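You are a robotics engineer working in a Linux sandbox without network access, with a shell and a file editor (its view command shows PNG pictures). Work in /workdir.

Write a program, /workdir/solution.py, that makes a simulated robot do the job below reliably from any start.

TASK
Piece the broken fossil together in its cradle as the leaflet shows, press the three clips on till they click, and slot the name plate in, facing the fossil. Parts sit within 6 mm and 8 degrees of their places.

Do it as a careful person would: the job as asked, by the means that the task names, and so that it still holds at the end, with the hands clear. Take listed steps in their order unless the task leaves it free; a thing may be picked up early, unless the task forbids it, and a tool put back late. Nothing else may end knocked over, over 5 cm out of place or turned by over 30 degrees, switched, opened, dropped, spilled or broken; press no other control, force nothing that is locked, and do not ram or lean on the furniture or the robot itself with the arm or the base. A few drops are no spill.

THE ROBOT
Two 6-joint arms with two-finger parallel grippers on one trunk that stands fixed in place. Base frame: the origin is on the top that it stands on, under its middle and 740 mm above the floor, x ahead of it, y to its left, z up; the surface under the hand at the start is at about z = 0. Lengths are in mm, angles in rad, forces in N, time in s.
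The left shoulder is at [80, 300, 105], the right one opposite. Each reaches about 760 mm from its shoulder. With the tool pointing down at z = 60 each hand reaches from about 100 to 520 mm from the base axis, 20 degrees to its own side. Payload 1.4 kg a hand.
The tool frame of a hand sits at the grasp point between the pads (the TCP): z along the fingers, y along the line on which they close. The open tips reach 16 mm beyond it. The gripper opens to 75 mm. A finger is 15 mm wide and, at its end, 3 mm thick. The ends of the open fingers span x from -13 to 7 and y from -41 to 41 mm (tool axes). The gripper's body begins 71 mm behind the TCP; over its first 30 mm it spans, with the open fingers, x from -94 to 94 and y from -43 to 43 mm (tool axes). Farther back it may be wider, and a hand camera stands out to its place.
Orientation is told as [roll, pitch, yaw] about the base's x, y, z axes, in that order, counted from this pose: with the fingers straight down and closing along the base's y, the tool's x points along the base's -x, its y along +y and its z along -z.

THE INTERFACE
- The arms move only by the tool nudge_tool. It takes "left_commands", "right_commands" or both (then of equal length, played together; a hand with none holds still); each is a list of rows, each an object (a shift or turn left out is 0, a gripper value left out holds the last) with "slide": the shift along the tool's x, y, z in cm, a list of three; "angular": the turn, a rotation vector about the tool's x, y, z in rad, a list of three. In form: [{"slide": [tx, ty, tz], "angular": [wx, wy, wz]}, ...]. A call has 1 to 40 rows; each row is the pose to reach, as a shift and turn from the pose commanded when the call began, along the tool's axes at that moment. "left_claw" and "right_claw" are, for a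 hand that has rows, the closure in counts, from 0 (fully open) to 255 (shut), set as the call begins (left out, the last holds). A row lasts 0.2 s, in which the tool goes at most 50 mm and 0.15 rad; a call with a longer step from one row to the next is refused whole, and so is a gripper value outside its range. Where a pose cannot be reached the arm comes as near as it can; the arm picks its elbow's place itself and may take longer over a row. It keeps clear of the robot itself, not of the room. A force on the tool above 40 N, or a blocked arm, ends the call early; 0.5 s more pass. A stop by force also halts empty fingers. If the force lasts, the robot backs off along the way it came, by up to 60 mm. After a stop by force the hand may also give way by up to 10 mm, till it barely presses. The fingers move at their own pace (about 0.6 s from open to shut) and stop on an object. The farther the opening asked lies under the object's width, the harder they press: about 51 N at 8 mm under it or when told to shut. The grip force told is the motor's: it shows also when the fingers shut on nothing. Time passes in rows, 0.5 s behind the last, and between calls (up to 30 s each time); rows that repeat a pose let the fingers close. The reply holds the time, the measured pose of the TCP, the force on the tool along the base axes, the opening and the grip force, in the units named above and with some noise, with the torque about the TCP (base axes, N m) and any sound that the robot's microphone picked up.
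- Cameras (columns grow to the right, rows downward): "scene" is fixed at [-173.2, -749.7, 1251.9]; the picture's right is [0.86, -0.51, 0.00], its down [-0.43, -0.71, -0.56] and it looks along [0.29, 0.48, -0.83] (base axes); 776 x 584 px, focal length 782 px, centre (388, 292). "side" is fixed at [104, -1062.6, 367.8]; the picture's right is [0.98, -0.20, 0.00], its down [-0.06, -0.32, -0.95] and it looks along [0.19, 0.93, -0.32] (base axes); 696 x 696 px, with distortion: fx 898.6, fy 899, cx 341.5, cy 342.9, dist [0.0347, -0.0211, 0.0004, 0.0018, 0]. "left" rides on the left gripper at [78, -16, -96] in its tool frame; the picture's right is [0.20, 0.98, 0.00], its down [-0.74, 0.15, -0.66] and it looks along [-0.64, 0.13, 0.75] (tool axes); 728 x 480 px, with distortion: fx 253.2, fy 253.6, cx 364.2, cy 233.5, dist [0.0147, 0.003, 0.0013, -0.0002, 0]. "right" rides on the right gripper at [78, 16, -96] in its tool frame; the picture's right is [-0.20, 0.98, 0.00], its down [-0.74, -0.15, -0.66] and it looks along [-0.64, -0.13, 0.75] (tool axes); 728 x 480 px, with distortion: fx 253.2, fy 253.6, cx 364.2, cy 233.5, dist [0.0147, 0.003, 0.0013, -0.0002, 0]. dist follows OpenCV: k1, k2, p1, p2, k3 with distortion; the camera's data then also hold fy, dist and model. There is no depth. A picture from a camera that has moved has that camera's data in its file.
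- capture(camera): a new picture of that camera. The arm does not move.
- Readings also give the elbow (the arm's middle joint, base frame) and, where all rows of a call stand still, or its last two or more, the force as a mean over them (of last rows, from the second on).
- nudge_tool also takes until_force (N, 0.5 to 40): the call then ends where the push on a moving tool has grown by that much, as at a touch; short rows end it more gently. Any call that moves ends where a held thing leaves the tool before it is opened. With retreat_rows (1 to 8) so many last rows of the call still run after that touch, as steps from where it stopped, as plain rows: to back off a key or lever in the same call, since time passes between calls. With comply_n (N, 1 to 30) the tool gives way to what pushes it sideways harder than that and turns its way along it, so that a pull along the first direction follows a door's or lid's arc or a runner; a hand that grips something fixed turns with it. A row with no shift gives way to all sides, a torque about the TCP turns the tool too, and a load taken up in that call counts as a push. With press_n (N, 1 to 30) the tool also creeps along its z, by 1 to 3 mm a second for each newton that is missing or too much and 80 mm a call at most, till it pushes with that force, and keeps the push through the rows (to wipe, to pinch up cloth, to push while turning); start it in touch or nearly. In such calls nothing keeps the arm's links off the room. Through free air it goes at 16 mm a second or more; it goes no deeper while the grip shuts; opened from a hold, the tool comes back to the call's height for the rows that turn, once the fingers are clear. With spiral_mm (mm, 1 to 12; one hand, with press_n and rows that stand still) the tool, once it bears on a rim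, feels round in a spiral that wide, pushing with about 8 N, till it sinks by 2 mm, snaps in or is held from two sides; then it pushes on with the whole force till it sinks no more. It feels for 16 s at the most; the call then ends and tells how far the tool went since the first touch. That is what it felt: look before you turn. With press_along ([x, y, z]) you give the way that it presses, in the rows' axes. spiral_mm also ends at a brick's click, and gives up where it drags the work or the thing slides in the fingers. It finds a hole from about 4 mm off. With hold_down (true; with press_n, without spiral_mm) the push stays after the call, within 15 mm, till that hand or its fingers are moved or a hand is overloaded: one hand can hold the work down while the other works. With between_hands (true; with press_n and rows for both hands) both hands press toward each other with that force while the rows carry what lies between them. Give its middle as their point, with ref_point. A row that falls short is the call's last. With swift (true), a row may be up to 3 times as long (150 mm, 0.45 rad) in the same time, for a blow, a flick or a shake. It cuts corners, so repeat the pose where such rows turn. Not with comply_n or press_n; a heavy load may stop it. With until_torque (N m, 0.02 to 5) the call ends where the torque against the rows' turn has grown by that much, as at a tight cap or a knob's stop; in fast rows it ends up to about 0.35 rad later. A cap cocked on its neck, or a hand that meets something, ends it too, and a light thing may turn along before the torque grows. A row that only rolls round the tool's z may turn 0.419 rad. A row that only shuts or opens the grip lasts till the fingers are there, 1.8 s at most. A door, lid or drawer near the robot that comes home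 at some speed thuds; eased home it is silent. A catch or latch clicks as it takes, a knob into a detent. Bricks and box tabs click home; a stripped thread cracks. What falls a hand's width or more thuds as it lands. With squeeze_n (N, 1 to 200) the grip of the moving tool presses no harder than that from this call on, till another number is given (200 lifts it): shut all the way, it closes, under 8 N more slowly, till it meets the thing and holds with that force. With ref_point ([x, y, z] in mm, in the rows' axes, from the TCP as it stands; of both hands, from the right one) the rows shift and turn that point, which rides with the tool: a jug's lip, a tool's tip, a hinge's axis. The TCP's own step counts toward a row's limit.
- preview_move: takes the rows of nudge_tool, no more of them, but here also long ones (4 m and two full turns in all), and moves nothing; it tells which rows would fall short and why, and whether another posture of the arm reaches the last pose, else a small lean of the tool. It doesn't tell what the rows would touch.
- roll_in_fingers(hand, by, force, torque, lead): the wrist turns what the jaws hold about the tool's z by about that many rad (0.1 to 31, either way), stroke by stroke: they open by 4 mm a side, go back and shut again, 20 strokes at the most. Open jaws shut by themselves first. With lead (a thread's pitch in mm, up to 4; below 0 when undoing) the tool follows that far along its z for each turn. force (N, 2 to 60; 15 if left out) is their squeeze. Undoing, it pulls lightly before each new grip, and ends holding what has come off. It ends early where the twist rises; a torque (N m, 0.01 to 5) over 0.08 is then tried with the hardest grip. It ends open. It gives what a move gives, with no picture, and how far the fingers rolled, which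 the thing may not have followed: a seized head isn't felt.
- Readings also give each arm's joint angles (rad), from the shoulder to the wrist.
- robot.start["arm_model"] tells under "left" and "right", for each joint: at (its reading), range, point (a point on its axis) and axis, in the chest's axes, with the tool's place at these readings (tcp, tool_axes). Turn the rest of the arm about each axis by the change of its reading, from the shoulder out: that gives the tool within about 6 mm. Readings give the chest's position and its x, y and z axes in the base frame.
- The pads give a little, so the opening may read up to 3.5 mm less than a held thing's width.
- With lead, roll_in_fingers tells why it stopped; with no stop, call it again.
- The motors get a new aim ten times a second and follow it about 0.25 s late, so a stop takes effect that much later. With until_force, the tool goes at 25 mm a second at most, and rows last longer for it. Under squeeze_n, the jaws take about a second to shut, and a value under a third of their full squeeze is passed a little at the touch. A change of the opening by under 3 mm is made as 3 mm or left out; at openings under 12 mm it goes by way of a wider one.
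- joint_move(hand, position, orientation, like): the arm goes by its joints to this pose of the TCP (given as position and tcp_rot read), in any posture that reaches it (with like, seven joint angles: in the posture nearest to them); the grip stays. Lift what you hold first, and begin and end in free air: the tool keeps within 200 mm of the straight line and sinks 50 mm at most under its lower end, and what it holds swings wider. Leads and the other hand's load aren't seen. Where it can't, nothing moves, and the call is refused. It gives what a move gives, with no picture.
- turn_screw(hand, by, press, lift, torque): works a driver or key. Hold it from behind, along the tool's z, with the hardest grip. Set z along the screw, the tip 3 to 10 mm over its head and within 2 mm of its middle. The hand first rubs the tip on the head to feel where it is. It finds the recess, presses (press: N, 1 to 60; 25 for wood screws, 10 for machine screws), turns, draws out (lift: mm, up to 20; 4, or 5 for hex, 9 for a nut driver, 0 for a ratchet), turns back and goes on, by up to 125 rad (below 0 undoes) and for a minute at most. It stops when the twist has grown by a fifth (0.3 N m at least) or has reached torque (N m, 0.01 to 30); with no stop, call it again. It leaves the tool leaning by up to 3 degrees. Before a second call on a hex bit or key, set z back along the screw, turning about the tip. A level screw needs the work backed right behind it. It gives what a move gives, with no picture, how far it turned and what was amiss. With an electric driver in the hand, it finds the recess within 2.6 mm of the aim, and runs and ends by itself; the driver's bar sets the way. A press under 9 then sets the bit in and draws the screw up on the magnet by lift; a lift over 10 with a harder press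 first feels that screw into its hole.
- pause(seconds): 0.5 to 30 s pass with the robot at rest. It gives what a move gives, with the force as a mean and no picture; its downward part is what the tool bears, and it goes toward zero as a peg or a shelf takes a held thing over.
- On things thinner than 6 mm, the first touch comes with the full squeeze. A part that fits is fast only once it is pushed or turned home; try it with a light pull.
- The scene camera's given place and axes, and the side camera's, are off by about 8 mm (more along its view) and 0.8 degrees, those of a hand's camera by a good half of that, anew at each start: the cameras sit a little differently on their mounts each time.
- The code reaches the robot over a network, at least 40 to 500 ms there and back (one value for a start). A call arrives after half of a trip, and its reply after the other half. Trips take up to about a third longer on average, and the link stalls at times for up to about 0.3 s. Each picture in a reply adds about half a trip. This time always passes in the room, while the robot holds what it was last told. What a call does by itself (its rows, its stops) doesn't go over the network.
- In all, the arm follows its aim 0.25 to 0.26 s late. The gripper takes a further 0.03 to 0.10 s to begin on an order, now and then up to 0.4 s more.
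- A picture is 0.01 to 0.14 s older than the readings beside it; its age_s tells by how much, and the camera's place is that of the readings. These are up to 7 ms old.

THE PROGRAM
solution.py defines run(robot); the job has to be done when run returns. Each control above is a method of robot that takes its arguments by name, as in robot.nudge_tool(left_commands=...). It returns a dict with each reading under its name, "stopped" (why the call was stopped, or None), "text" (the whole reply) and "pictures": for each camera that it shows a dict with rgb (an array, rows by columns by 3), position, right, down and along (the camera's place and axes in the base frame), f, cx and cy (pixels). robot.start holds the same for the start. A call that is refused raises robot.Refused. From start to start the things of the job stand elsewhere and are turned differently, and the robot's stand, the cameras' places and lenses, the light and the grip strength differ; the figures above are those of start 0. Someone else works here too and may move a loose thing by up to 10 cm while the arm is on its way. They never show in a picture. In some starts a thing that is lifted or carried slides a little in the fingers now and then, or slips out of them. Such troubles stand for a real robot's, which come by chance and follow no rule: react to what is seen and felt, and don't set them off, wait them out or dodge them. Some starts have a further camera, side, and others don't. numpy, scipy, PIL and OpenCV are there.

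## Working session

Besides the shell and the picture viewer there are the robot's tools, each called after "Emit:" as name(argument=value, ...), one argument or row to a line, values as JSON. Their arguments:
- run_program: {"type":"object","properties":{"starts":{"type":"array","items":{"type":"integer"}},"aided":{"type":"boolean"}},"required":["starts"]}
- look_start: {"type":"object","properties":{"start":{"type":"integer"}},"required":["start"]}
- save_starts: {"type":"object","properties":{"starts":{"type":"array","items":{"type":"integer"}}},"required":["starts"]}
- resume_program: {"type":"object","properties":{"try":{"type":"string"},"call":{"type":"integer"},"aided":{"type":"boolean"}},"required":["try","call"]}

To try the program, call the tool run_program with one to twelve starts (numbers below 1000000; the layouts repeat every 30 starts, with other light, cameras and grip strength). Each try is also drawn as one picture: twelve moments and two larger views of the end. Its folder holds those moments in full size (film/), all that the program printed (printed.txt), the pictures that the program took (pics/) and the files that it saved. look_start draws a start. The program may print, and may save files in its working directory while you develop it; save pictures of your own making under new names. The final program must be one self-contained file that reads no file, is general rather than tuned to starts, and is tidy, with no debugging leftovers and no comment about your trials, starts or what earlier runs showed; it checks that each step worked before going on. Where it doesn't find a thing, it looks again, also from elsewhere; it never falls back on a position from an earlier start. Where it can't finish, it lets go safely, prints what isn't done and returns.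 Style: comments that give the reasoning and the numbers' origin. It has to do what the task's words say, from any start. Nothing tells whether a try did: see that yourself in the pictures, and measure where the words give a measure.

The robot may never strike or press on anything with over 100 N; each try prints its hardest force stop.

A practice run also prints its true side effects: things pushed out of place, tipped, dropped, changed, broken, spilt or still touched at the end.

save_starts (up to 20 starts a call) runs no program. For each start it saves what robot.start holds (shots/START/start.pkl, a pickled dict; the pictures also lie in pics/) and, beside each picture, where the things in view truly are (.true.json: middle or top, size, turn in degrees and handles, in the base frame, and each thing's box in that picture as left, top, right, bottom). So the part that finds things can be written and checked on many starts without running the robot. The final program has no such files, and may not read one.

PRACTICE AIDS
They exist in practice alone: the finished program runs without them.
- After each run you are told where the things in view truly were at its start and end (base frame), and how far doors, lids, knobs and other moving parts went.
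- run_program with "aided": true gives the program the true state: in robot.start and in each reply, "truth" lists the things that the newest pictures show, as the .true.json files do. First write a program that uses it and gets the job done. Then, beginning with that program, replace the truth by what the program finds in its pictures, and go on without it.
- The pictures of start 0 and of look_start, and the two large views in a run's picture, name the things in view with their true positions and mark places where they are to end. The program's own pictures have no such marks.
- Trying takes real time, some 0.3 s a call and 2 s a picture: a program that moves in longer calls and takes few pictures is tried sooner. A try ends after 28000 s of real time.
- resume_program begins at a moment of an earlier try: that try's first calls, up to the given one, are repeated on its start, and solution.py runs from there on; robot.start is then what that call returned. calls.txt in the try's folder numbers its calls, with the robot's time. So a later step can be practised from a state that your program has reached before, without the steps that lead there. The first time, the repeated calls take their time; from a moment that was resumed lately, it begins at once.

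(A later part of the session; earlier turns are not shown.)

```bash
cd /workdir && cat src/h_job.py; cat dev/trace.py dev/rec.py dev/load.py dev/build.py
```

```text
# -------------------------------------------------------------------------------------- the job

# Tool poses (x, y, z, yaw, pitch) of the right hand, mirrored for the left, whose pictures cover the table.
# The wrist turns widely between them, which tells the joints' errors apart.
SURVEY = [(250, -360, 140, 0, 0.1), (320, -360, 150, 0.4, 0), (300, -370, 150, 1.3, 0.4), (270, -350, 150, 2.0, 0.4),
          (360, -90, 120, 0.4, 0), (310, -90, 150, -1.0, 0.2), (320, -50, 150, -1.4, 0.2), (290, -200, 150, -1.6, 0.4)]
LOOKOUTS = [np.array([x, y, 10.0]) for x in (180, 360) for y in range(-560, 461, 170)]
PUSHED = spread((0.002, 0.002, 0.05), (5, 5, 0.3))  # how a board or the cradle may have been shifted
SETTLED = spread(0.05, 2)  # how a part may move as it is let go
ENTRY = {"piece": TROUGH_DEPTH, "clip": STUD_HEIGHT, "plate": SLOT_DEPTH}  # how deep each kind goes into its guide


class Job:
    def __init__(self, robot):
        self.robot, self.scene = robot, Scene(robot.start)
        self.planner = Planner(self.scene)
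        self.motion = Motion(robot, self.scene, self.planner)
        scene = self.scene
        # The places in the cradle's frame, in the leaflet's order. The pieces lie on 0.3 mm of felt.
        self.places = {scene.pieces[k]: shift(PIECE_X[k], TROUGH_Y, DECK + 0.3) for k in reversed(range(9))}
        self.places.update({clip: shift(x, TROUGH_Y, DECK) for clip, x in zip(scene.clips, STUDS_X)})
        self.places[scene.plate] = shift(0, SLOT_Y, DECK)

    # Looking

    def look_at(self, place, choice=0):
        """A view of a place from above, by an arm that holds something if there is one. None if out of reach."""
        arms = [arm for arm in self.scene.arms if self.scene.held(arm)] or self.scene.arms
        options = self.planner.viewpoints(place, arms)
        if not options:
            return None
        arm, posture = options[min(3 * choice, len(options) - 1)]
        self.motion.go(arm, posture, self.planner.far_edge(place), None if self.scene.held(arm) else 0)
        return self.motion.look(arm)

    def find_in(self, views):
        """Looks in the views for all that is not found."""
        scene = self.scene
        if scene.cradle.T is None:
            scene.find_cradle(views)
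        for board in scene.boards:
            if board.T is None:
                scene.find_board(views, board)
        if scene.plate.T is None:
            scene.find_plate(views)
        scene.search(views, "piece")
        scene.search(views, "clip")

    def survey(self):
        scene, views = self.scene, []
        for arm in scene.arms:
            view = View(arm, self.robot.start["pictures"][arm.name], scene.readings)
            scene.see_fingers(view)
        for arm in scene.arms:
            for x, y, z, yaw, pitch in SURVEY:
                T = pose(rz(-yaw * arm.side) @ ry(pitch) @ DOWN, (x, -y * arm.side, z))
                self.motion.go(arm, joint_angles(arm.side, T), opening=0)
                views.append(self.motion.look(arm))
                scene.note_tint(views[-1])
        self.find_in(views)
        scene.search(views, "piece", thorough=True)

    def find(self, thing):
        """Looks about for a thing, first where it was last seen, then farther off, then from other sides."""
        scene, views = self.scene, []
        start = thing.last_seen if thing.last_seen is not None else np.array([300, -450.0, 10])
        start = np.r_[start[:2], 10]
        for choice in range(2):
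            for k, place in enumerate([start] + sorted(LOOKOUTS, key=lambda p: np.linalg.norm(p - start))):
                view = self.look_at(place, choice)
                if view is not None:
                    views.append(view)
                    self.follow_ground(view, place)
                    self.find_in([view])
                    if thing.T is None and thing.kind == "piece" and k < 3:
                        scene.search([view], "piece", thorough=True)
                if thing.T is not None:
                    return
            # Another piece may have been taken for this one: let them all be told apart anew.
            if thing.kind == "piece":
                for piece in scene.loose("piece"):
                    piece.lose()
                scene.search(views, "piece", thorough=True)
                if thing.T is not None:
                    return
        raise LookupError(f"the {thing.name} is nowhere to be seen")

    def follow_ground(self, view, place):
        """Measures the cradle and the boards about a place, which also keeps the arm's errors known there."""
        for thing in [self.scene.cradle, *self.scene.boards]:
            if thing.T is not None and thing.shape.distance(apply(inv(thing.T), place[None]), 90) < 90:
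                if self.scene.follow(view, thing, PUSHED) is False:
                    for rider in (self.scene.stand, self.scene.plate):
                        if rider.parent is thing and not rider.done:
                            rider.lose()
                    thing.lose()

    def follow_around(self, view, place, but):
        """Measures all that lies about a place, so that the fingers keep clear of it."""
        self.follow_ground(view, place)
        for part in self.scene.loose("piece") + self.scene.loose("clip"):
            if part is not but and part.T is not None and np.linalg.norm(part.middle() - place) < 120:
                if self.scene.follow(view, part, SETTLED) is False:
                    part.lose()
        self.find_in([view])

    def follow_held(self, view, part):
        """A part can slide and turn between the pads, but only in their plane."""
        to_part = adjoint(inv(part.T))
        slid = to_part @ spread((0.01, 0.15, 0.01), (5, 0.2, 5)) @ to_part.T
        part.loosen(slid / 400)
        if not (self.scene.follow(view, part, slid) or self.scene.follow(view, part, 9 * slid)):
            raise Setback(f"the {part.name} does not show between the fingers")

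    # Handling

    def posture(self, arm, T, height, lean, pivot=None):
        posture = raised(arm, T, height, lean, pivot)
        if posture is None:
            raise Setback("out of reach")
        return posture[0]

    def hover(self, arm, T, lean, opening=None):
        """Travels to above a tool pose."""
        height = self.planner.carrying_height() + 2 - self.planner.lowest(arm, T)
        height += max(0, self.planner.carrying_height() - self.planner.lowest(arm, arm.tool_at(self.posture(arm, T, height, lean))))
        self.motion.go(arm, self.posture(arm, T, height, lean), self.planner.far_edge(T[:3, 3]), opening)

    def grasp(self, arm, part, grip):
        """Shuts the fingers on a part. The pads centre it and turn its faces parallel to them."""
        self.motion.shut(arm, part)
        if not max(grip.width - 6, 0.2) < arm.opening < grip.width + 4:
            self.motion.open(arm, grip.width + PLAYS[1])
            raise Setback(f"the fingers do not close on the {part.name}'s width")
        pads = shift(0, 0, TIP - 4)
        T = inv(arm.where() @ pads) @ part.where()
        T = pose(turn(np.cross(T[:3, :3] @ grip.G[:3, 1], (0, 1, 0)))) @ T
        T = shift(0, -(T @ grip.G)[1, 3], 0) @ T
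        S = spread((0.03, 0.04, 0.03), (1.5, 0.4, 1.5)) * (1 if grip.final else 4)
        part.put(pads @ T, adjoint(inv(T)) @ S @ adjoint(inv(T)).T, arm)
        part.grip = grip._replace(width=arm.opening + 1.5)

    def release(self, part, parent):
        arm = part.parent
        self.motion.move(arm, [arm.joints], 6)
        part.hand_to(parent)
        self.motion.open(arm, max(part.grip.width + PLAYS[1], 16))
        part.loosen(spread(0.02, 1))

    def pick(self, part, hold):
        scene, arm, grip = self.scene, hold.arm, hold.grip
        self.hover(arm, part.where() @ grip.G, LEAN_TAKING, hold.opening)
        view = self.motion.look(arm)
        scene.see_fingers(view)
        self.follow_around(view, part.middle(), part)
        if part.T is None or not scene.confirm(view, part):
            part.lose()
            self.find_in([view])
            raise Setback(f"the {part.name} is not where it was")
        hold = self.planner.hold(arm, part, part.where(), grip, LEAN_TAKING, PLAYS)
        if hold is None:
            raise Setback(f"no room for the fingers at the {part.name}")
        over = 7 + apply(part.where(), part.shape.corners)[:, 2].max() - self.planner.lowest(arm, part.where() @ grip.G)
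        self.motion.move(arm, [self.posture(arm, part.where() @ grip.G, over, LEAN_TAKING)], 15,
                         **self.motion.claw(arm, hold.opening))
        view = self.motion.look(arm)
        self.follow_ground(view, part.middle())
        if not scene.follow(view, part, SETTLED):
            raise Setback(f"the {part.name} is not under the fingers")
        for height in (4, 0):
            self.motion.steer(arm, self.posture(arm, part.where() @ grip.G, height, LEAN_TAKING + 0.04), 8)
        self.grasp(arm, part, grip)
        self.motion.rise(arm)
        self.follow_held(self.motion.look(arm), part)

    def set_down(self, part, T):
        arm = part.parent
        self.hover(arm, T @ inv(part.T), 0.04)
        view = self.motion.look(arm)
        self.follow_held(view, part)
        self.follow_around(view, T[:3, 3], part)
        if min(self.planner.gaps(part.shape, shift(0, 0, 2) @ T, part)) < 1:
            raise Setback("the place for setting down is not free")
        self.motion.move(arm, [self.posture(arm, T @ inv(part.T), 8, 0.04, T[:3, 3])], 15)
        view = self.motion.look(arm)
        self.follow_held(view, part)
        self.follow_ground(view, T[:3, 3])
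        self.motion.press(arm, self.posture(arm, T @ inv(part.T), 0, 0.04, T[:3, 3]), T[:3, 3], 2.5, 4)
        self.release(part, None)
        part.put(*self.scene.resting(part, pose(T[:3, :3], part.T[:3, 3]), 0.05, 2))
        self.motion.rise(arm)

    def pass_over(self, part, step):
        scene, motion, giver, (taker, grip) = self.scene, self.motion, part.parent, step.taker[:2]
        motion.go(giver, self.posture(giver, step.T @ inv(part.T), 0, 0.1))
        self.follow_held(motion.look(giver), part)
        motion.travel(taker, self.posture(taker, part.where() @ grip.G @ shift(0, 0, -50), 0, 0.1),
                      opening=grip.width + PLAYS[0])
        for back in (18, 0):
            if not scene.follow(motion.look(taker), part, SETTLED):
                raise Setback(f"the other hand does not see the {part.name}")
            motion.steer(taker, self.posture(taker, part.where() @ grip.G @ shift(0, 0, -back), 0, 0.04), 8)
        motion.steer(taker, self.posture(taker, part.where() @ grip.G, 0, 0.04))
        width = part.grip.width
        self.grasp(taker, part, grip)
        motion.open(giver, width + PLAYS[0])
        motion.move(giver, [self.posture(giver, giver.where() @ shift(0, 0, -50), 0, 0.2)], 12)
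        self.follow_held(motion.look(taker), part)

    # Putting the parts in

    def offset(self, part, place):
        """The part's turn and shift from a place in the cradle. A clip is the same either way round."""
        T = inv(self.scene.cradle.T) @ part.where()
        return change(place @ pose(rz(np.pi * (part.kind == "clip" and T[0, 0] * place[0, 0] < 0))), T)

    def is_home(self, part):
        """Well within the task's 6 mm and 8 degrees, and down in its guide."""
        x = self.offset(part, self.places[part])
        return np.linalg.norm(x[:3]) < 0.1 and np.linalg.norm(x[3:]) < 5.2 and x[5] < 2.5

    def watch(self, part):
        """Measures the held part, the cradle and the pieces next to its place, all in one picture."""
        view = self.motion.look(part.parent)
        self.follow_held(view, part)
        if not self.scene.follow(view, self.scene.cradle, PUSHED):
            self.scene.cradle.lose()
            raise Setback("the cradle is not where it was")
        for piece in self.scene.pieces:
            if piece.done and part.kind == "piece" and abs(self.places[piece] - self.places[part]).max() < 40:
                self.scene.follow(view, piece, SETTLED)

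    def free_span(self, part):
        """From where to where along the trough a piece's middle can go between its neighbours or the ends."""
        k, pieces = self.scene.pieces.index(part), self.scene.pieces
        span = [PIECE_X[k] - 8 if k else PIECE_LENGTH[k] / 2 - TROUGH_END,
                PIECE_X[k] + 3 if k < 8 else TROUGH_END - PIECE_LENGTH[k] / 2]
        for end, (j, sign) in enumerate(((k - 1, 1), (k + 1, -1))):
            if 0 <= j < 9 and pieces[j].done:
                span[end] = pieces[j].T[0, 3] + sign * (PIECE_LENGTH[j] + PIECE_LENGTH[k]) / 2
        return span

    def insert(self, part, goal):
        scene, motion, arm = self.scene, self.motion, part.parent
        nominal = inv(scene.cradle.T) @ goal
        entry, lean = ENTRY[part.kind], LEAN_PLACING[part.kind]

        def place():
            """A piece goes down a little short of its wider neighbour."""
            if part.kind != "piece":
                return nominal
            low, high = self.free_span(part)
            return shift(max(high - 2.2, (low + high) / 2) - nominal[0, 3], 0, 0) @ nominal

        def posture(height, along=0.0):
            T = scene.cradle.T @ shift(along, 0, 0) @ place()
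            return self.posture(arm, T @ inv(part.T), height, lean, T[:3, 3])

        def astray():
            """How far the part's foot is off sideways. A piece has more play along the trough."""
            feet = part.shape.corners[part.shape.corners[:, 2] < 0.1]
            off = (apply(delta(self.offset(part, place())), feet) - feet)[:, :2]
            return abs(off * ((0.4, 1) if part.kind == "piece" else 1)).max()

        self.hover(arm, goal @ inv(part.T), lean)
        self.watch(part)
        motion.move(arm, [posture(26 if part.kind == "piece" else entry + 12)], 12)
        self.watch(part)
        for _ in range(5):
            motion.steer(arm, posture(entry + 3.5), 6)
            self.watch(part)
            for _ in range(4):
                motion.steer(arm, posture(entry + 2))
                if astray() < 0.55:
                    break
            motion.steer(arm, posture(-2), 3)
            self.watch(part)
            if self.offset(part, place())[5] < entry - 2.5:
                break
        else:
            raise Setback(f"the {part.name} does not go in")
        if part.kind == "piece":
            low, high = self.free_span(part)
            if high - low > 7:  # butt it against its neighbour, which leaves room for the last one
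                motion.move(arm, [posture(1.5), posture(1.5, 4.5), posture(-2, 3)], 3)
        if part.kind == "clip":
            self.press_on(part, posture(0))
        self.release(part, scene.cradle)
        motion.rise(arm)
        view = motion.look(arm)
        self.follow_ground(view, part.middle())
        if scene.cradle.T is None or not scene.follow(view, part, SETTLED):
            part.lose()
            raise Setback(f"the {part.name} is not where it was let go")
        part.done = self.is_home(part)

    def press_on(self, clip, posture):
        arm = clip.parent
        self.motion.clicked = False
        for force in (12, 22, 30):
            self.motion.press(arm, posture, apply(clip.where(), (0, 0, 28)), force)
            if self.motion.clicked:
                break
        self.motion.move(arm, [posture], 8)

    def install(self, part):
        """Takes one step after another with a part, and plans anew after each."""
        scene = self.scene
        for _ in range(16):
            try:
                for thing in (scene.cradle, part):
                    if thing.T is None:
                        self.find(thing)
                goal = scene.cradle.T @ self.places[part]
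                step = self.planner.next_step(part, [goal] + [goal @ pose(rz(np.pi))] * (part.kind == "clip"))
                if step is None:
                    raise LookupError(f"no arm can bring the {part.name} to its place")
                if not isinstance(part.parent, Arm):
                    self.pick(part, step.hold)
                elif step.kind == "down":
                    self.set_down(part, step.T)
                elif step.kind == "pass":
                    self.pass_over(part, step)
                else:
                    self.insert(part, step.T)
                if part.done:
                    return
            except Setback as setback:
                print(f"Trying again: {setback}.")
        raise LookupError(f"the {part.name} could not be put in")

    def run(self):
        try:
            self.survey()
            for part in self.places:
                self.install(part)
        except LookupError as trouble:
            print(f"Stopping: {trouble}.")
        for arm in self.scene.arms:
            self.motion.park(arm)


def run(robot):
    Job(robot).run()


def _instrument(rec, echo=False):
    import time, builtins
    out = []
    f = lambda v, p=1: '[' + ' '.join('%.*f' % (p, x) for x in np.ravel(v)) + ']'
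    def say(*a):
        line = '%3d ' % len(rec.log) + ' '.join(map(str, a)); out.append(line)
        if echo: builtins.print(line)
    globals()['print'] = lambda *a: (say('PRINT', *a), None if echo else builtins.print(len(rec.log), *a))
    def six(x): return f(np.degrees(x[:3])) + f(x[3:])
    def wrap(cls, name, before=None, after=None):
        if not hasattr(cls, name): return
        old = getattr(cls, name)
        def new(self, *a, **k):
            c = before(self, *a, **k) if before else None
            r = old(self, *a, **k)
            if after: after(self, c, r, *a, **k)
            return r
        setattr(cls, name, new)
    def inventory(job, *_):
        for t in [job.scene.cradle, *job.scene.boards, *job.scene.parts]:
            say('  ', t.name, 'MISSING' if t.T is None else f(t.middle(), 0) + ' yaw %.0f tilt %.0f' % (np.degrees(math.atan2(t.where()[1, 0], t.where()[0, 0])), np.degrees(math.acos(min(1, t.where()[2, 2])))))
    wrap(Job, 'survey', after=inventory)
    wrap(Job, 'run', after=lambda j, *_: [say('END', p.name, p.done, six(j.offset(p, j.places[p])) if p.T is not None and j.scene.cradle.T is not None else None) for p in j.places] + [say('CPU', time.process_time())])
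    wrap(Job, 'install', lambda j, p: say('==== INSTALL', p.name, 't=%.0f' % next((r['time_s'] for n, k, r in rec.log[::-1] if 'time_s' in r), 0)))
    wrap(Job, 'find', lambda j, t, *a: say('FIND', t.name))
    wrap(Planner, 'next_step', None, lambda p, c, r, *a: say('STEP', r and (r.kind, r.hold.arm.name, round(r.cost, 1), f(r.hold.grip.G[:3, 2], 2), f(r.hold.grip.G[:3, 3]), f(r.T[:3, 3], 0))))
    for n in ('pick', 'set_down', 'pass_over', 'insert', 'press_on', 'release'):
        wrap(Job, n, lambda j, p, *a, n=n: say(n.upper(), p.name))
    wrap(Job, 'grasp', lambda j, arm, p, g: change(p.where() @ g.G, arm.where()), lambda j, c, r, arm, p, g: say('  grasp off', six(c), 'width %.1f of %.1f' % (arm.opening, g.width)))
    wrap(Job, 'watch', None, lambda j, c, r, p: say('  OFFSET', six(j.offset(p, j.places[p]))))
    wrap(Job, 'is_home', None, lambda j, c, r, p: say('  HOME', p.name, r, six(j.offset(p, j.places[p]))))
    last = {}
    wrap(Scene, 'fit', None, lambda s, c, r, v, t, *a: last.setdefault('fits', []).append(r))
    def b(s, v, t, *a):
        last['fits'] = []; return s.in_camera(v, t)[0], t.T
    def a(s, c, r, v, t, *x):
        if len(rec.log) > 36 and t.kind != 'fingers':
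            say('    see', t.name[:8], r, ' '.join('%.2f' % q.quality for q in last['fits']), 'L%d' % last['fits'][0].length, six(change(c[0], s.in_camera(v, t)[0])) if r else '', ('inhand ' + six(change(c[1], t.T))) if r and isinstance(t.parent, Arm) else '')
    wrap(Scene, 'follow', b, a); wrap(Scene, 'confirm', b, a)
    def sent(m, c, r, arm, postures, **k):
        r = rec.log[-1][2]
        extra = [l for l in r['text'].split('\n') if not l.startswith(('left', 'right', 'chest', 'taken time', 'time_s'))]
        if extra: say('    TEXT', extra)
    wrap(Motion, 'send', None, sent)
    wrap(Motion, 'steer', None, lambda m, c, r, arm, a, *x: say('    steer miss', f(arm.where()[:3, 3] - arm.tool_at(a)[:3, 3]), 'F', f(rec.log[-1][2][arm.name + '_contact_force'])))
    wrap(Motion, 'press', None, lambda m, c, r, arm, a, pt, F, *x: say('    press', F, 'miss', f(arm.where()[:3, 3] - arm.tool_at(a)[:3, 3]), f(np.degrees(change(arm.tool_at(a), arm.where())[:3])), 'F', f(rec.log[-1][2][arm.name + '_contact_force'])))
    wrap(Planner, 'route', None, lambda p, c, r, *a: len(r) > 1 and say('    via', len(r) - 1))
    return out


class _Recorder:
    def __init__(s, robot):
        s._r, s.start, s.Refused, s.log = robot, robot.start, robot.Refused, []

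    @staticmethod
    def _slim(r):
        return {**r, 'pictures': {k: {a: b for a, b in p.items() if a != 'rgb'} for k, p in r.get('pictures', {}).items()}}

    def __getattr__(s, name):
        def call(**kw):
            r = getattr(s._r, name)(**kw)
            s.log.append((name, kw, s._slim(r)))
            return r
        return call


_run = run


def run(robot):
    import pickle, time
    rec = _Recorder(robot)
    out = _instrument(rec)
    try:
        _run(rec)
    finally:
        open('trace.txt', 'w').write('\n'.join(out))
        pickle.dump((rec._slim(rec.start), rec.log), open('rec.pkl', 'wb'))
import sys,glob,pickle,time,json;sys.path[:0]=['/workdir/dev','/workdir']
import build,numpy as np,cv2
from mont import mont
np.set_printoptions(precision=2,suppress=True,linewidth=170)
open('/tmp/sol.py','w').write(build.source());sys.path.insert(0,'/tmp')
import sol
from sol import *
def load(run):
    start,log=pickle.load(open(f'{run}/rec.pkl','rb'))
    for k,p in start['pictures'].items(): p['rgb']=cv2.imread(f'{run}/pics/000_{k}.png')[:,:,::-1].copy()
    files=iter(sorted((f for f in glob.glob(f'{run}/pics/*.png') if '/000_' not in f),key=lambda f:int(f.split('/')[-1].split('_')[0])))
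    for n,kw,r in log:
        for k,p in r['pictures'].items(): p['file']=next(files,None)
    return start,log
def rgb(p): return {**p,'rgb':cv2.imread(p['file'])[:,:,::-1].copy()}
def survey_views(run,arms):
    start,log=load(run);last=start;V=[]
    for n,kw,r in log:
        if n=='capture': V.append(View(arms[kw['camera']=='right'],rgb(r['pictures'][kw['camera']]),{a:a.reading(last) for a in arms}))
        else: last=r
    return V[:18]
def truth(run):
    s=int(run.split('start')[1])%30;th={}
    for f in sorted(glob.glob(f'/workdir/shots/{s}/pics/*.true.json')):
        for t in json.load(open(f))['things']: th[(t['name'],tuple(t['centre']))]=t
    return list(th.values())
import glob,sys
def source(): return ''.join(open(f).read() for f in sorted(glob.glob('/workdir/src/[a-z]_*.py')))
if __name__=='__main__':
    s=source()
    for f in sys.argv[1:]: s+=open(f).read()
    compile(s,'solution.py','exec');open('/workdir/solution.py','w').write(s);print(s.count('\n'),'lines')
```

```bash
cd /workdir && ls; ls runs 2>/dev/null | tail -5; R=$(ls -d */011* 2>/dev/null | head -1); echo $R; ls $R; grep -v "see .* True" $R/trace.txt | sed -n 14,260p | cut -c1-170
```

```text
armx.pkl
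cr.pkl
cr2.pkl
cr3.pkl
cr4.pkl
cr5.pkl
cr6.pkl
crfits.pkl
dev
fi.pkl
fi3.pkl
kin0.py
mont.py
pi.pkl
pi2.pkl
pics
runs
shots
solution.py
src
start0
t1.py
t10.py
t11.py
t12.py
t13.py
t14.py
t15.py
t16.py
t17.py
t18.py
t19.py
t2.py
t20.py
t21.py
t22.py
t23.py
t24.py
t25.py
t26.py
t27.py
t28.py
t29.py
t3.py
t30.py
t31.py
t32.py
t33.py
t34.py
t35.py
t36.py
t37.py
t38.py
t39.py
t4.py
t40.py
t41.py
t5.py
t6.py
t7.py
t8.py
t9.py
tab.py
tab2.py
tex.npy
v
zoom.py
010_start3
010_start4
010_start7
010_start8
011_start16
runs/011_start16
calls.txt
film
film.png
pics
printed.txt
rec.pkl
solution.py
trace.txt
 34    clip 2 [191 -401 17] yaw -159 tilt 6
 34    clip 3 [364 -400 14] yaw -165 tilt 90
 34    name plate [415 -407 31] yaw -94 tilt 0
 34 ==== INSTALL piece 1 from the wide end t=42
 34 STEP ('home', 'left', np.float64(0.9), '[0.15 0.00 -0.99]', '[-1.3 0.0 24.3]', '[420 41 26]')
 34 PICK piece 1 from the wide end
 37     see piece 6  None 0.00 L0  
 40     steer miss [-0.8 -0.5 1.4] F [0.1 1.0 1.5]
 41     steer miss [-0.6 -0.4 -1.0] F [0.3 1.5 0.6]
 42   grasp off [-0.5 -0.0 0.3][0.8 0.1 0.9] width 46.6 of 47.1
 44 STEP ('down', 'left', np.float64(3.2), '[0.17 0.01 -0.99]', '[-0.3 -0.2 21.6]', '[350 308 9]')
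 44 SET_DOWN piece 1 from the wide end
 49     press 2.5 miss [-2.4 0.5 0.3] [-0.0 0.5 -0.1] F [-4.1 -0.4 2.0]
 49 RELEASE piece 1 from the wide end
 52 STEP ('home', 'left', np.float64(0.9), '[0.15 0.00 -0.99]', '[-1.3 0.0 24.3]', '[420 41 26]')
 52 PICK piece 1 from the wide end
 57     steer miss [0.5 0.2 1.4] F [-0.3 0.0 0.9]
 58     steer miss [0.3 0.3 -0.1] F [-0.6 0.5 0.3]
 59   grasp off [0.3 0.1 -0.2][-0.2 0.3 0.1] width 46.6 of 47.1
 61 STEP ('down', 'left', np.float64(3.2), '[0.16 -0.00 -0.99]', '[-0.3 -0.1 20.5]', '[350 308 9]')
 61 SET_DOWN piece 1 from the wide end
 67     press 2.5 miss [-1.6 -0.4 0.2] [0.0 0.3 -0.1] F [0.9 0.6 4.2]
 67 RELEASE piece 1 from the wide end
 70 STEP ('home', 'left', np.float64(0.9), '[0.15 0.00 -0.99]', '[-1.3 0.0 24.3]', '[420 41 26]')
 70 PICK piece 1 from the wide end
 76     steer miss [0.0 -0.3 1.1] F [0.1 0.5 -0.4]
 77     steer miss [-0.2 -0.1 -0.7] F [0.5 -0.1 0.3]
 78   grasp off [0.0 0.3 -0.0][0.3 -0.1 0.7] width 46.6 of 47.1
 80 STEP ('down', 'left', np.float64(3.2), '[0.16 0.00 -0.99]', '[-0.2 0.0 20.6]', '[350 308 9]')
 80 SET_DOWN piece 1 from the wide end
 85     press 2.5 miss [-1.7 0.9 -0.1] [0.0 0.6 -0.1] F [0.9 -0.4 4.9]
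 85 RELEASE piece 1 from the wide end
 88 STEP ('home', 'left', np.float64(0.9), '[0.15 0.00 -0.99]', '[-1.3 0.0 24.3]', '[420 41 26]')
 88 PICK piece 1 from the wide end
 93     steer miss [0.9 -0.6 1.1] F [-1.2 -0.2 0.7]
 94     steer miss [-0.4 0.0 -0.9] F [-1.4 0.2 -0.9]
 95   grasp off [-0.0 0.3 -0.3][0.5 0.0 0.8] width 46.6 of 47.1
 97 STEP ('down', 'left', np.float64(3.2), '[0.16 0.00 -0.99]', '[0.2 0.0 21.6]', '[350 308 9]')
 97 SET_DOWN piece 1 from the wide end
103     press 2.5 miss [-1.8 0.9 0.1] [-0.0 0.4 -0.1] F [-1.0 0.9 2.7]
103 RELEASE piece 1 from the wide end
106 STEP ('home', 'left', np.float64(0.9), '[0.15 0.00 -0.99]', '[-1.3 0.0 24.3]', '[420 41 26]')
106 PICK piece 1 from the wide end
111     steer miss [-0.5 -0.1 0.1] F [-0.5 0.1 0.7]
112     steer miss [-0.2 -0.3 -0.8] F [-3.8 0.3 -1.7]
113   grasp off [-0.0 -0.1 -0.1][0.3 -0.3 0.7] width 46.6 of 47.1
115 STEP ('down', 'left', np.float64(3.2), '[0.16 -0.00 -0.99]', '[-0.2 -0.1 20.4]', '[350 308 9]')
115 SET_DOWN piece 1 from the wide end
121     press 2.5 miss [-2.0 1.0 0.5] [0.1 0.5 -0.3] F [0.0 0.5 3.9]
121 RELEASE piece 1 from the wide end
124 STEP ('home', 'left', np.float64(0.9), '[0.15 0.00 -0.99]', '[-1.3 0.0 24.3]', '[420 41 26]')
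124 PICK piece 1 from the wide end
130     steer miss [-0.1 0.0 2.5] F [-0.7 1.0 0.8]
131     steer miss [0.2 0.1 0.2] F [-0.3 0.3 0.3]
132   grasp off [0.2 -0.1 0.0][-0.2 0.1 -0.2] width 46.6 of 47.1
134 STEP ('down', 'left', np.float64(3.2), '[0.17 0.00 -0.99]', '[-0.3 -0.2 20.6]', '[350 308 9]')
134 SET_DOWN piece 1 from the wide end
138 PRINT Trying again: the piece 1 from the wide end slipped out.
138 FIND piece 1 from the wide end
141 STEP ('home', 'left', np.float64(0.9), '[0.15 0.00 -0.99]', '[-1.3 0.0 24.3]', '[420 41 26]')
141 PICK piece 1 from the wide end
146     steer miss [-0.5 -0.2 0.0] F [0.2 -0.6 0.9]
147     steer miss [-0.2 -0.5 -0.0] F [0.1 -0.1 1.0]
148   grasp off [0.1 -0.0 0.1][0.2 -0.5 -0.0] width 46.6 of 47.1
150 STEP ('down', 'left', np.float64(3.2), '[0.16 -0.00 -0.99]', '[-0.4 -0.1 20.8]', '[350 308 9]')
150 SET_DOWN piece 1 from the wide end
156     press 2.5 miss [-0.6 -0.1 0.2] [0.0 0.3 0.0] F [0.1 0.6 2.5]
156 RELEASE piece 1 from the wide end
159 STEP ('home', 'left', np.float64(0.9), '[0.15 0.00 -0.99]', '[-1.3 0.0 24.3]', '[420 41 26]')
159 PICK piece 1 from the wide end
164     steer miss [0.6 -0.6 -0.8] F [-2.6 0.3 1.1]
165     steer miss [0.4 -0.0 0.3] F [-0.5 0.5 -0.2]
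166   grasp off [0.1 -0.0 0.1][-0.4 -0.0 -0.2] width 46.6 of 47.1
168 STEP ('home', 'left', np.float64(0.4), '[0.17 0.00 -0.99]', '[0.3 0.0 21.7]', '[420 41 26]')
168 INSERT piece 1 from the wide end
170   OFFSET [0.0 0.4 -0.1][-2.7 -1.4 47.3]
172   OFFSET [0.6 0.8 -0.1][-4.4 0.8 21.2]
173     steer miss [0.9 -0.9 1.6] F [1.4 -0.5 -0.1]
174   OFFSET [-0.0 -0.5 -0.0][-0.2 -1.5 10.4]
175     steer miss [-0.7 0.4 -0.5] F [-1.0 0.1 -2.4]
176     steer miss [0.2 0.2 0.2] F [-0.5 0.9 -0.8]
177     steer miss [0.6 -0.5 6.4] F [2.1 -0.9 2.1]
178   OFFSET [-0.3 -0.2 -0.1][-0.6 -1.2 4.5]
179     steer miss [-0.6 0.7 -4.3] F [-6.2 4.0 -2.8]
180   OFFSET [0.1 0.2 0.1][-1.7 0.4 4.1]
181     steer miss [-0.0 0.2 -0.3] F [0.2 0.1 -0.9]
182     steer miss [-0.7 0.1 3.5] F [2.0 -1.8 0.8]
183   OFFSET [-0.2 -0.0 -0.2][-1.6 0.2 1.2]
184 RELEASE piece 1 from the wide end
188   HOME piece 1 from the wide end True [0.3 -0.3 -0.3][0.8 -0.1 -0.6]
188 ==== INSTALL piece 2 from the wide end t=248
188 STEP ('home', 'right', np.float64(1.3), '[0.30 0.00 -0.96]', '[-2.3 0.0 24.6]', '[390 34 26]')
188 PICK piece 2 from the wide end
191     see piece 2  False 0.05 L602  
191 PRINT Trying again: the piece 2 from the wide end is not where it was.
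191 STEP ('home', 'right', np.float64(1.3), '[0.30 0.00 -0.96]', '[-2.3 0.0 24.6]', '[390 34 26]')
191 PICK piece 2 from the wide end
196     steer miss [0.6 0.1 0.8] F [-0.8 0.3 1.2]
197     steer miss [0.1 -0.1 -1.2] F [0.8 0.7 0.0]
198   grasp off [-0.1 -0.0 -0.2][0.3 0.1 1.2] width 44.0 of 44.4
200 STEP ('down', 'right', np.float64(3.7), '[0.31 -0.02 -0.95]', '[-1.1 0.2 21.6]', '[262 -132 0]')
200 SET_DOWN piece 2 from the wide end
206     press 2.5 miss [-1.4 -1.6 1.3] [0.6 0.2 -0.3] F [-2.0 -1.8 1.5]
206 RELEASE piece 2 from the wide end
209 STEP ('home', 'left', np.float64(0.9), '[0.15 0.00 -0.99]', '[0.1 0.0 24.3]', '[390 34 26]')
209 PICK piece 2 from the wide end
216     steer miss [-2.0 0.7 -0.4] F [-0.5 0.2 -0.1]
217     steer miss [0.6 -0.5 1.7] F [0.8 -3.1 0.7]
218   grasp off [-0.1 -0.2 -0.1][-0.9 -0.5 -1.6] width 44.0 of 44.4
220 STEP ('down', 'left', np.float64(3.5), '[0.15 0.01 -0.99]', '[1.9 -0.0 19.1]', '[262 -132 0]')
220 SET_DOWN piece 2 from the wide end
226     press 2.5 miss [-1.5 2.1 1.1] [-0.4 0.3 -0.0] F [0.4 0.2 2.4]
226 RELEASE piece 2 from the wide end
229 STEP ('home', 'left', np.float64(0.9), '[0.15 0.00 -0.99]', '[0.1 0.0 24.3]', '[390 34 26]')
229 PICK piece 2 from the wide end
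235     steer miss [-0.0 0.5 0.8] F [0.7 -1.1 0.5]
236     steer miss [0.5 -0.0 2.1] F [0.6 0.2 0.0]
237   grasp off [0.1 -0.1 -0.0][-0.8 -0.0 -2.0] width 44.0 of 44.4
239 STEP ('down', 'left', np.float64(3.5), '[0.16 0.01 -0.99]', '[1.4 -0.1 21.6]', '[262 -132 0]')
239 SET_DOWN piece 2 from the wide end
245     press 2.5 miss [-0.8 1.7 0.7] [-0.2 0.0 -0.1] F [1.8 -1.6 4.0]
245 RELEASE piece 2 from the wide end
248 STEP ('home', 'left', np.float64(0.9), '[0.15 0.00 -0.99]', '[0.1 0.0 24.3]', '[390 34 26]')
248 PICK piece 2 from the wide end
254     steer miss [-1.2 0.6 -1.3] F [-3.2 7.7 -1.8]
255     steer miss [0.2 0.3 0.4] F [-2.7 2.8 -0.4]
256   grasp off [-0.4 0.2 -0.0][-0.2 0.3 -0.3] width 44.0 of 44.4
258 STEP ('down', 'left', np.float64(3.5), '[0.16 0.01 -0.99]', '[1.2 0.0 19.8]', '[262 -132 0]')
258 SET_DOWN piece 2 from the wide end
264     press 2.5 miss [-1.9 1.5 2.0] [0.2 -0.2 0.0] F [0.4 -0.4 4.7]
264 RELEASE piece 2 from the wide end
267 STEP ('home', 'left', np.float64(0.9), '[0.15 0.00 -0.99]', '[0.1 0.0 24.3]', '[390 34 26]')
267 PICK piece 2 from the wide end
273     steer miss [-1.1 -0.1 0.2] F [-1.0 2.6 -0.7]
274     steer miss [0.5 -0.5 1.6] F [-0.1 0.2 -0.7]
275   grasp off [-0.1 0.1 0.1][-0.1 0.7 -1.6] width 44.0 of 44.4
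277 STEP ('down', 'left', np.float64(3.5), '[0.15 -0.01 -0.99]', '[0.8 0.2 21.1]', '[262 -132 0]')
277 SET_DOWN piece 2 from the wide end
283     press 2.5 miss [-2.3 0.3 1.3] [-0.3 0.1 0.2] F [1.1 -1.1 3.0]
283 RELEASE piece 2 from the wide end
286 STEP ('home', 'left', np.float64(0.9), '[0.15 0.00 -0.99]', '[0.1 0.0 24.3]', '[390 34 26]')
286 PICK piece 2 from the wide end
292     steer miss [-0.8 -0.5 0.5] F [-0.1 0.1 0.3]
293     steer miss [0.1 -1.5 1.5] F [0.1 0.2 0.6]
294   grasp off [0.0 -0.1 -0.1][-0.3 -1.5 -1.5] width 44.0 of 44.4
296 STEP ('home', 'left', np.float64(0.4), '[0.15 0.01 -0.99]', '[1.3 -0.3 23.6]', '[390 34 26]')
296 INSERT piece 2 from the wide end
299     see piece 1  None 0.90 L68  
299   OFFSET [0.9 0.4 0.0][0.7 -1.0 41.7]
301   OFFSET [1.0 0.4 -0.1][0.1 -0.5 21.3]
302     steer miss [0.1 0.5 -3.7] F [0.9 -1.5 -0.5]
303   OFFSET [0.3 0.4 -0.0][-1.2 0.0 4.7]
304     steer miss [-1.0 -0.3 -3.0] F [1.9 0.1 -0.7]
305     steer miss [-0.8 0.5 2.5] F [3.0 -2.2 1.3]
306   OFFSET [-0.0 0.2 -0.1][-1.3 0.3 0.6]
307 RELEASE piece 2 from the wide end
311   HOME piece 2 from the wide end True [-0.0 0.3 -0.1][1.4 -0.4 -0.6]
311 ==== INSTALL piece 3 from the wide end t=419
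311 STEP ('home', 'left', np.float64(0.8), '[0.00 0.00 -1.00]', '[-0.8 0.0 23.5]', '[360 26 26]')
311 PICK piece 3 from the wide end
315     see cradle None 0.59 L396  
316     steer miss [0.4 -0.0 -1.1] F [-3.6 0.4 -0.6]
317     steer miss [0.9 1.1 1.6] F [0.9 0.4 -0.2]
318   grasp off [-0.0 -0.2 -0.0][-1.1 -0.9 -1.6] width 41.1 of 41.2
320 STEP ('home', 'left', np.float64(0.4), '[0.01 0.01 -1.00]', '[0.3 -0.3 22.3]', '[359 27 26]')
320 INSERT piece 3 from the wide end
323     see piece 2  None 0.00 L13  
323   OFFSET [0.6 -0.4 0.5][0.8 0.3 45.7]
325     see piece 2  None 0.62 L68  
325   OFFSET [1.0 0.2 0.1][-0.6 1.5 22.2]
326     steer miss [-1.3 -0.5 -2.1] F [2.8 -1.4 -0.7]
327   OFFSET [0.1 0.2 -0.3][-1.3 0.0 6.2]
328     steer miss [-0.5 0.3 -0.0] F [-3.4 3.0 -1.5]
329     steer miss [0.5 -0.3 6.1] F [2.0 -1.7 2.8]
330   OFFSET [-0.2 -0.1 -0.2][-0.2 -0.8 4.1]
331     steer miss [-0.8 1.1 -3.8] F [-0.5 1.4 -1.4]
332   OFFSET [0.1 0.1 0.0][-0.9 0.8 4.3]
333     steer miss [0.7 -0.4 1.1] F [-0.3 1.1 -1.8]
334     steer miss [-0.8 -1.1 1.7] F [0.3 0.4 1.5]
335     steer miss [-0.8 -1.0 1.2] F [2.5 -1.3 0.7]
336     steer miss [0.0 0.5 0.2] F [-0.3 -1.0 0.3]
337     steer miss [-0.1 0.3 2.9] F [1.5 -1.1 0.0]
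338   OFFSET [0.1 -0.4 0.0][-0.7 0.3 0.9]
339 RELEASE piece 3 from the wide end
343   HOME piece 3 from the wide end True [1.0 -0.7 -0.2][1.4 0.4 -1.2]
343 ==== INSTALL piece 4 from the wide end t=455
343 STEP ('home', 'left', np.float64(0.8), '[0.00 0.00 -1.00]', '[-0.4 0.0 23.5]', '[329 19 26]')
343 PICK piece 4 from the wide end
348     steer miss [-0.8 0.4 0.7] F [-0.4 -0.5 1.4]
349     steer miss [0.3 -0.2 -0.8] F [-1.8 -0.3 0.4]
350   grasp off [0.4 -0.2 0.0][-0.1 0.3 0.8] width 38.5 of 38.3
352 STEP ('down', 'left', np.float64(3.2), '[0.01 -0.02 -1.00]', '[0.0 0.2 20.6]', '[350 330 9]')
352 SET_DOWN piece 4 from the wide end
357     press 2.5 miss [0.8 -0.6 0.3] [-0.2 -0.2 0.2] F [0.2 -0.7 2.4]
357 RELEASE piece 4 from the wide end
360 STEP ('home', 'left', np.float64(0.8), '[0.00 0.00 -1.00]', '[-0.4 0.0 23.5]', '[329 19 26]')
360 PICK piece 4 from the wide end
365     steer miss [-0.2 -1.0 1.8] F [-1.4 -1.1 0.1]
366     steer miss [-0.7 -0.6 -0.3] F [-1.7 0.5 1.0]
367   grasp off [0.2 0.0 -0.0][0.7 -0.6 0.3] width 38.1 of 38.3
369 STEP ('down', 'left', np.float64(3.0), '[0.00 0.01 -1.00]', '[-0.4 -0.1 20.6]', '[350 330 9]')
369 SET_DOWN piece 4 from the wide end
374     press 2.5 miss [1.2 -0.2 0.2] [0.2 -0.1 0.1] F [-0.6 0.4 2.5]
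374 RELEASE piece 4 from the wide end
377 STEP ('home', 'left', np.float64(0.8), '[0.00 0.00 -1.00]', '[-0.4 0.0 23.5]', '[329 19 26]')
377 PICK piece 4 from the wide end
382     steer miss [0.0 0.5 -0.4] F [0.1 0.1 0.5]
383     steer miss [-0.6 0.0 -1.9] F [-1.8 -0.7 0.4]
384   grasp off [-0.1 0.3 0.1][0.6 0.0 1.9] width 38.5 of 38.3
386 STEP ('down', 'left', np.float64(3.0), '[0.00 0.01 -1.00]', '[0.5 -0.1 19.8]', '[350 330 9]')
386 SET_DOWN piece 4 from the wide end
391     press 2.5 miss [1.0 -1.7 0.0] [0.1 -0.1 0.3] F [0.2 -0.2 2.8]
391 RELEASE piece 4 from the wide end
394 STEP ('home', 'left', np.float64(0.8), '[0.00 0.00 -1.00]', '[-0.4 0.0 23.5]', '[329 19 26]')
394 PICK piece 4 from the wide end
399     steer miss [-0.1 -0.4 0.6] F [-0.5 -0.3 0.7]
400     steer miss [-0.6 0.3 -0.5] F [-0.9 0.1 0.6]
401   grasp off [0.0 0.4 0.1][0.6 0.3 0.5] width 38.5 of 38.3
403 STEP ('home', 'left', np.float64(0.4), '[-0.01 0.01 -1.00]', '[0.1 -0.2 21.0]', '[329 19 26]')
403 INSERT piece 4 from the wide end
405     see piece 3  None 0.00 L11  
405   OFFSET [0.0 -0.4 -0.3][1.1 0.2 45.5]
407   OFFSET [0.5 0.0 -0.1][-0.6 1.7 26.1]
408     steer miss [0.3 0.0 0.4] F [-0.9 0.0 -0.4]
409   OFFSET [0.0 0.2 -0.0][-0.2 -0.5 8.8]
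410     steer miss [-0.7 -0.6 0.2] F [1.2 -0.7 -0.4]
411     steer miss [0.0 -0.6 6.0] F [2.0 -0.3 3.1]
412   OFFSET [-0.0 0.2 0.0][-0.3 -0.7 3.9]
413     steer miss [-0.6 -0.6 -3.5] F [0.5 -0.9 -0.8]
414   OFFSET [0.1 0.3 0.0][-0.7 -0.5 4.7]
415     steer miss [-0.2 0.1 -2.0] F [1.1 -0.7 -0.6]
416     steer miss [-0.0 0.1 2.4] F [0.1 -0.6 0.5]
417   OFFSET [-0.1 0.1 0.1][-0.5 -0.3 0.2]
418 RELEASE piece 4 from the wide end
422   HOME piece 4 from the wide end True [0.8 0.1 0.1][0.5 0.1 -1.2]
422 ==== INSTALL piece 5 from the wide end t=554
422 STEP ('home', 'right', np.float64(0.8), '[0.00 0.00 -1.00]', '[1.9 0.0 23.5]', '[298 11 26]')
422 PICK piece 5 from the wide end
429     steer miss [-0.4 -0.0 -0.3] F [-0.1 -1.0 -0.1]
430     steer miss [-0.4 0.1 -1.3] F [-0.1 0.1 0.6]
431   grasp off [0.3 0.2 -0.0][0.2 -0.4 1.3] width 35.9 of 35.6
433 STEP ('down', 'right', np.float64(3.0), '[0.01 -0.01 -1.00]', '[2.3 0.3 19.6]', '[394 -286 9]')
433 SET_DOWN piece 5 from the wide end
439     press 2.5 miss [1.1 0.4 0.8] [0.1 -0.2 0.1] F [1.0 0.2 4.5]
439 RELEASE piece 5 from the wide end
442 STEP ('home', 'right', np.float64(0.8), '[0.00 0.00 -1.00]', '[1.9 0.0 23.5]', '[298 11 26]')
442 PICK piece 5 from the wide end
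```

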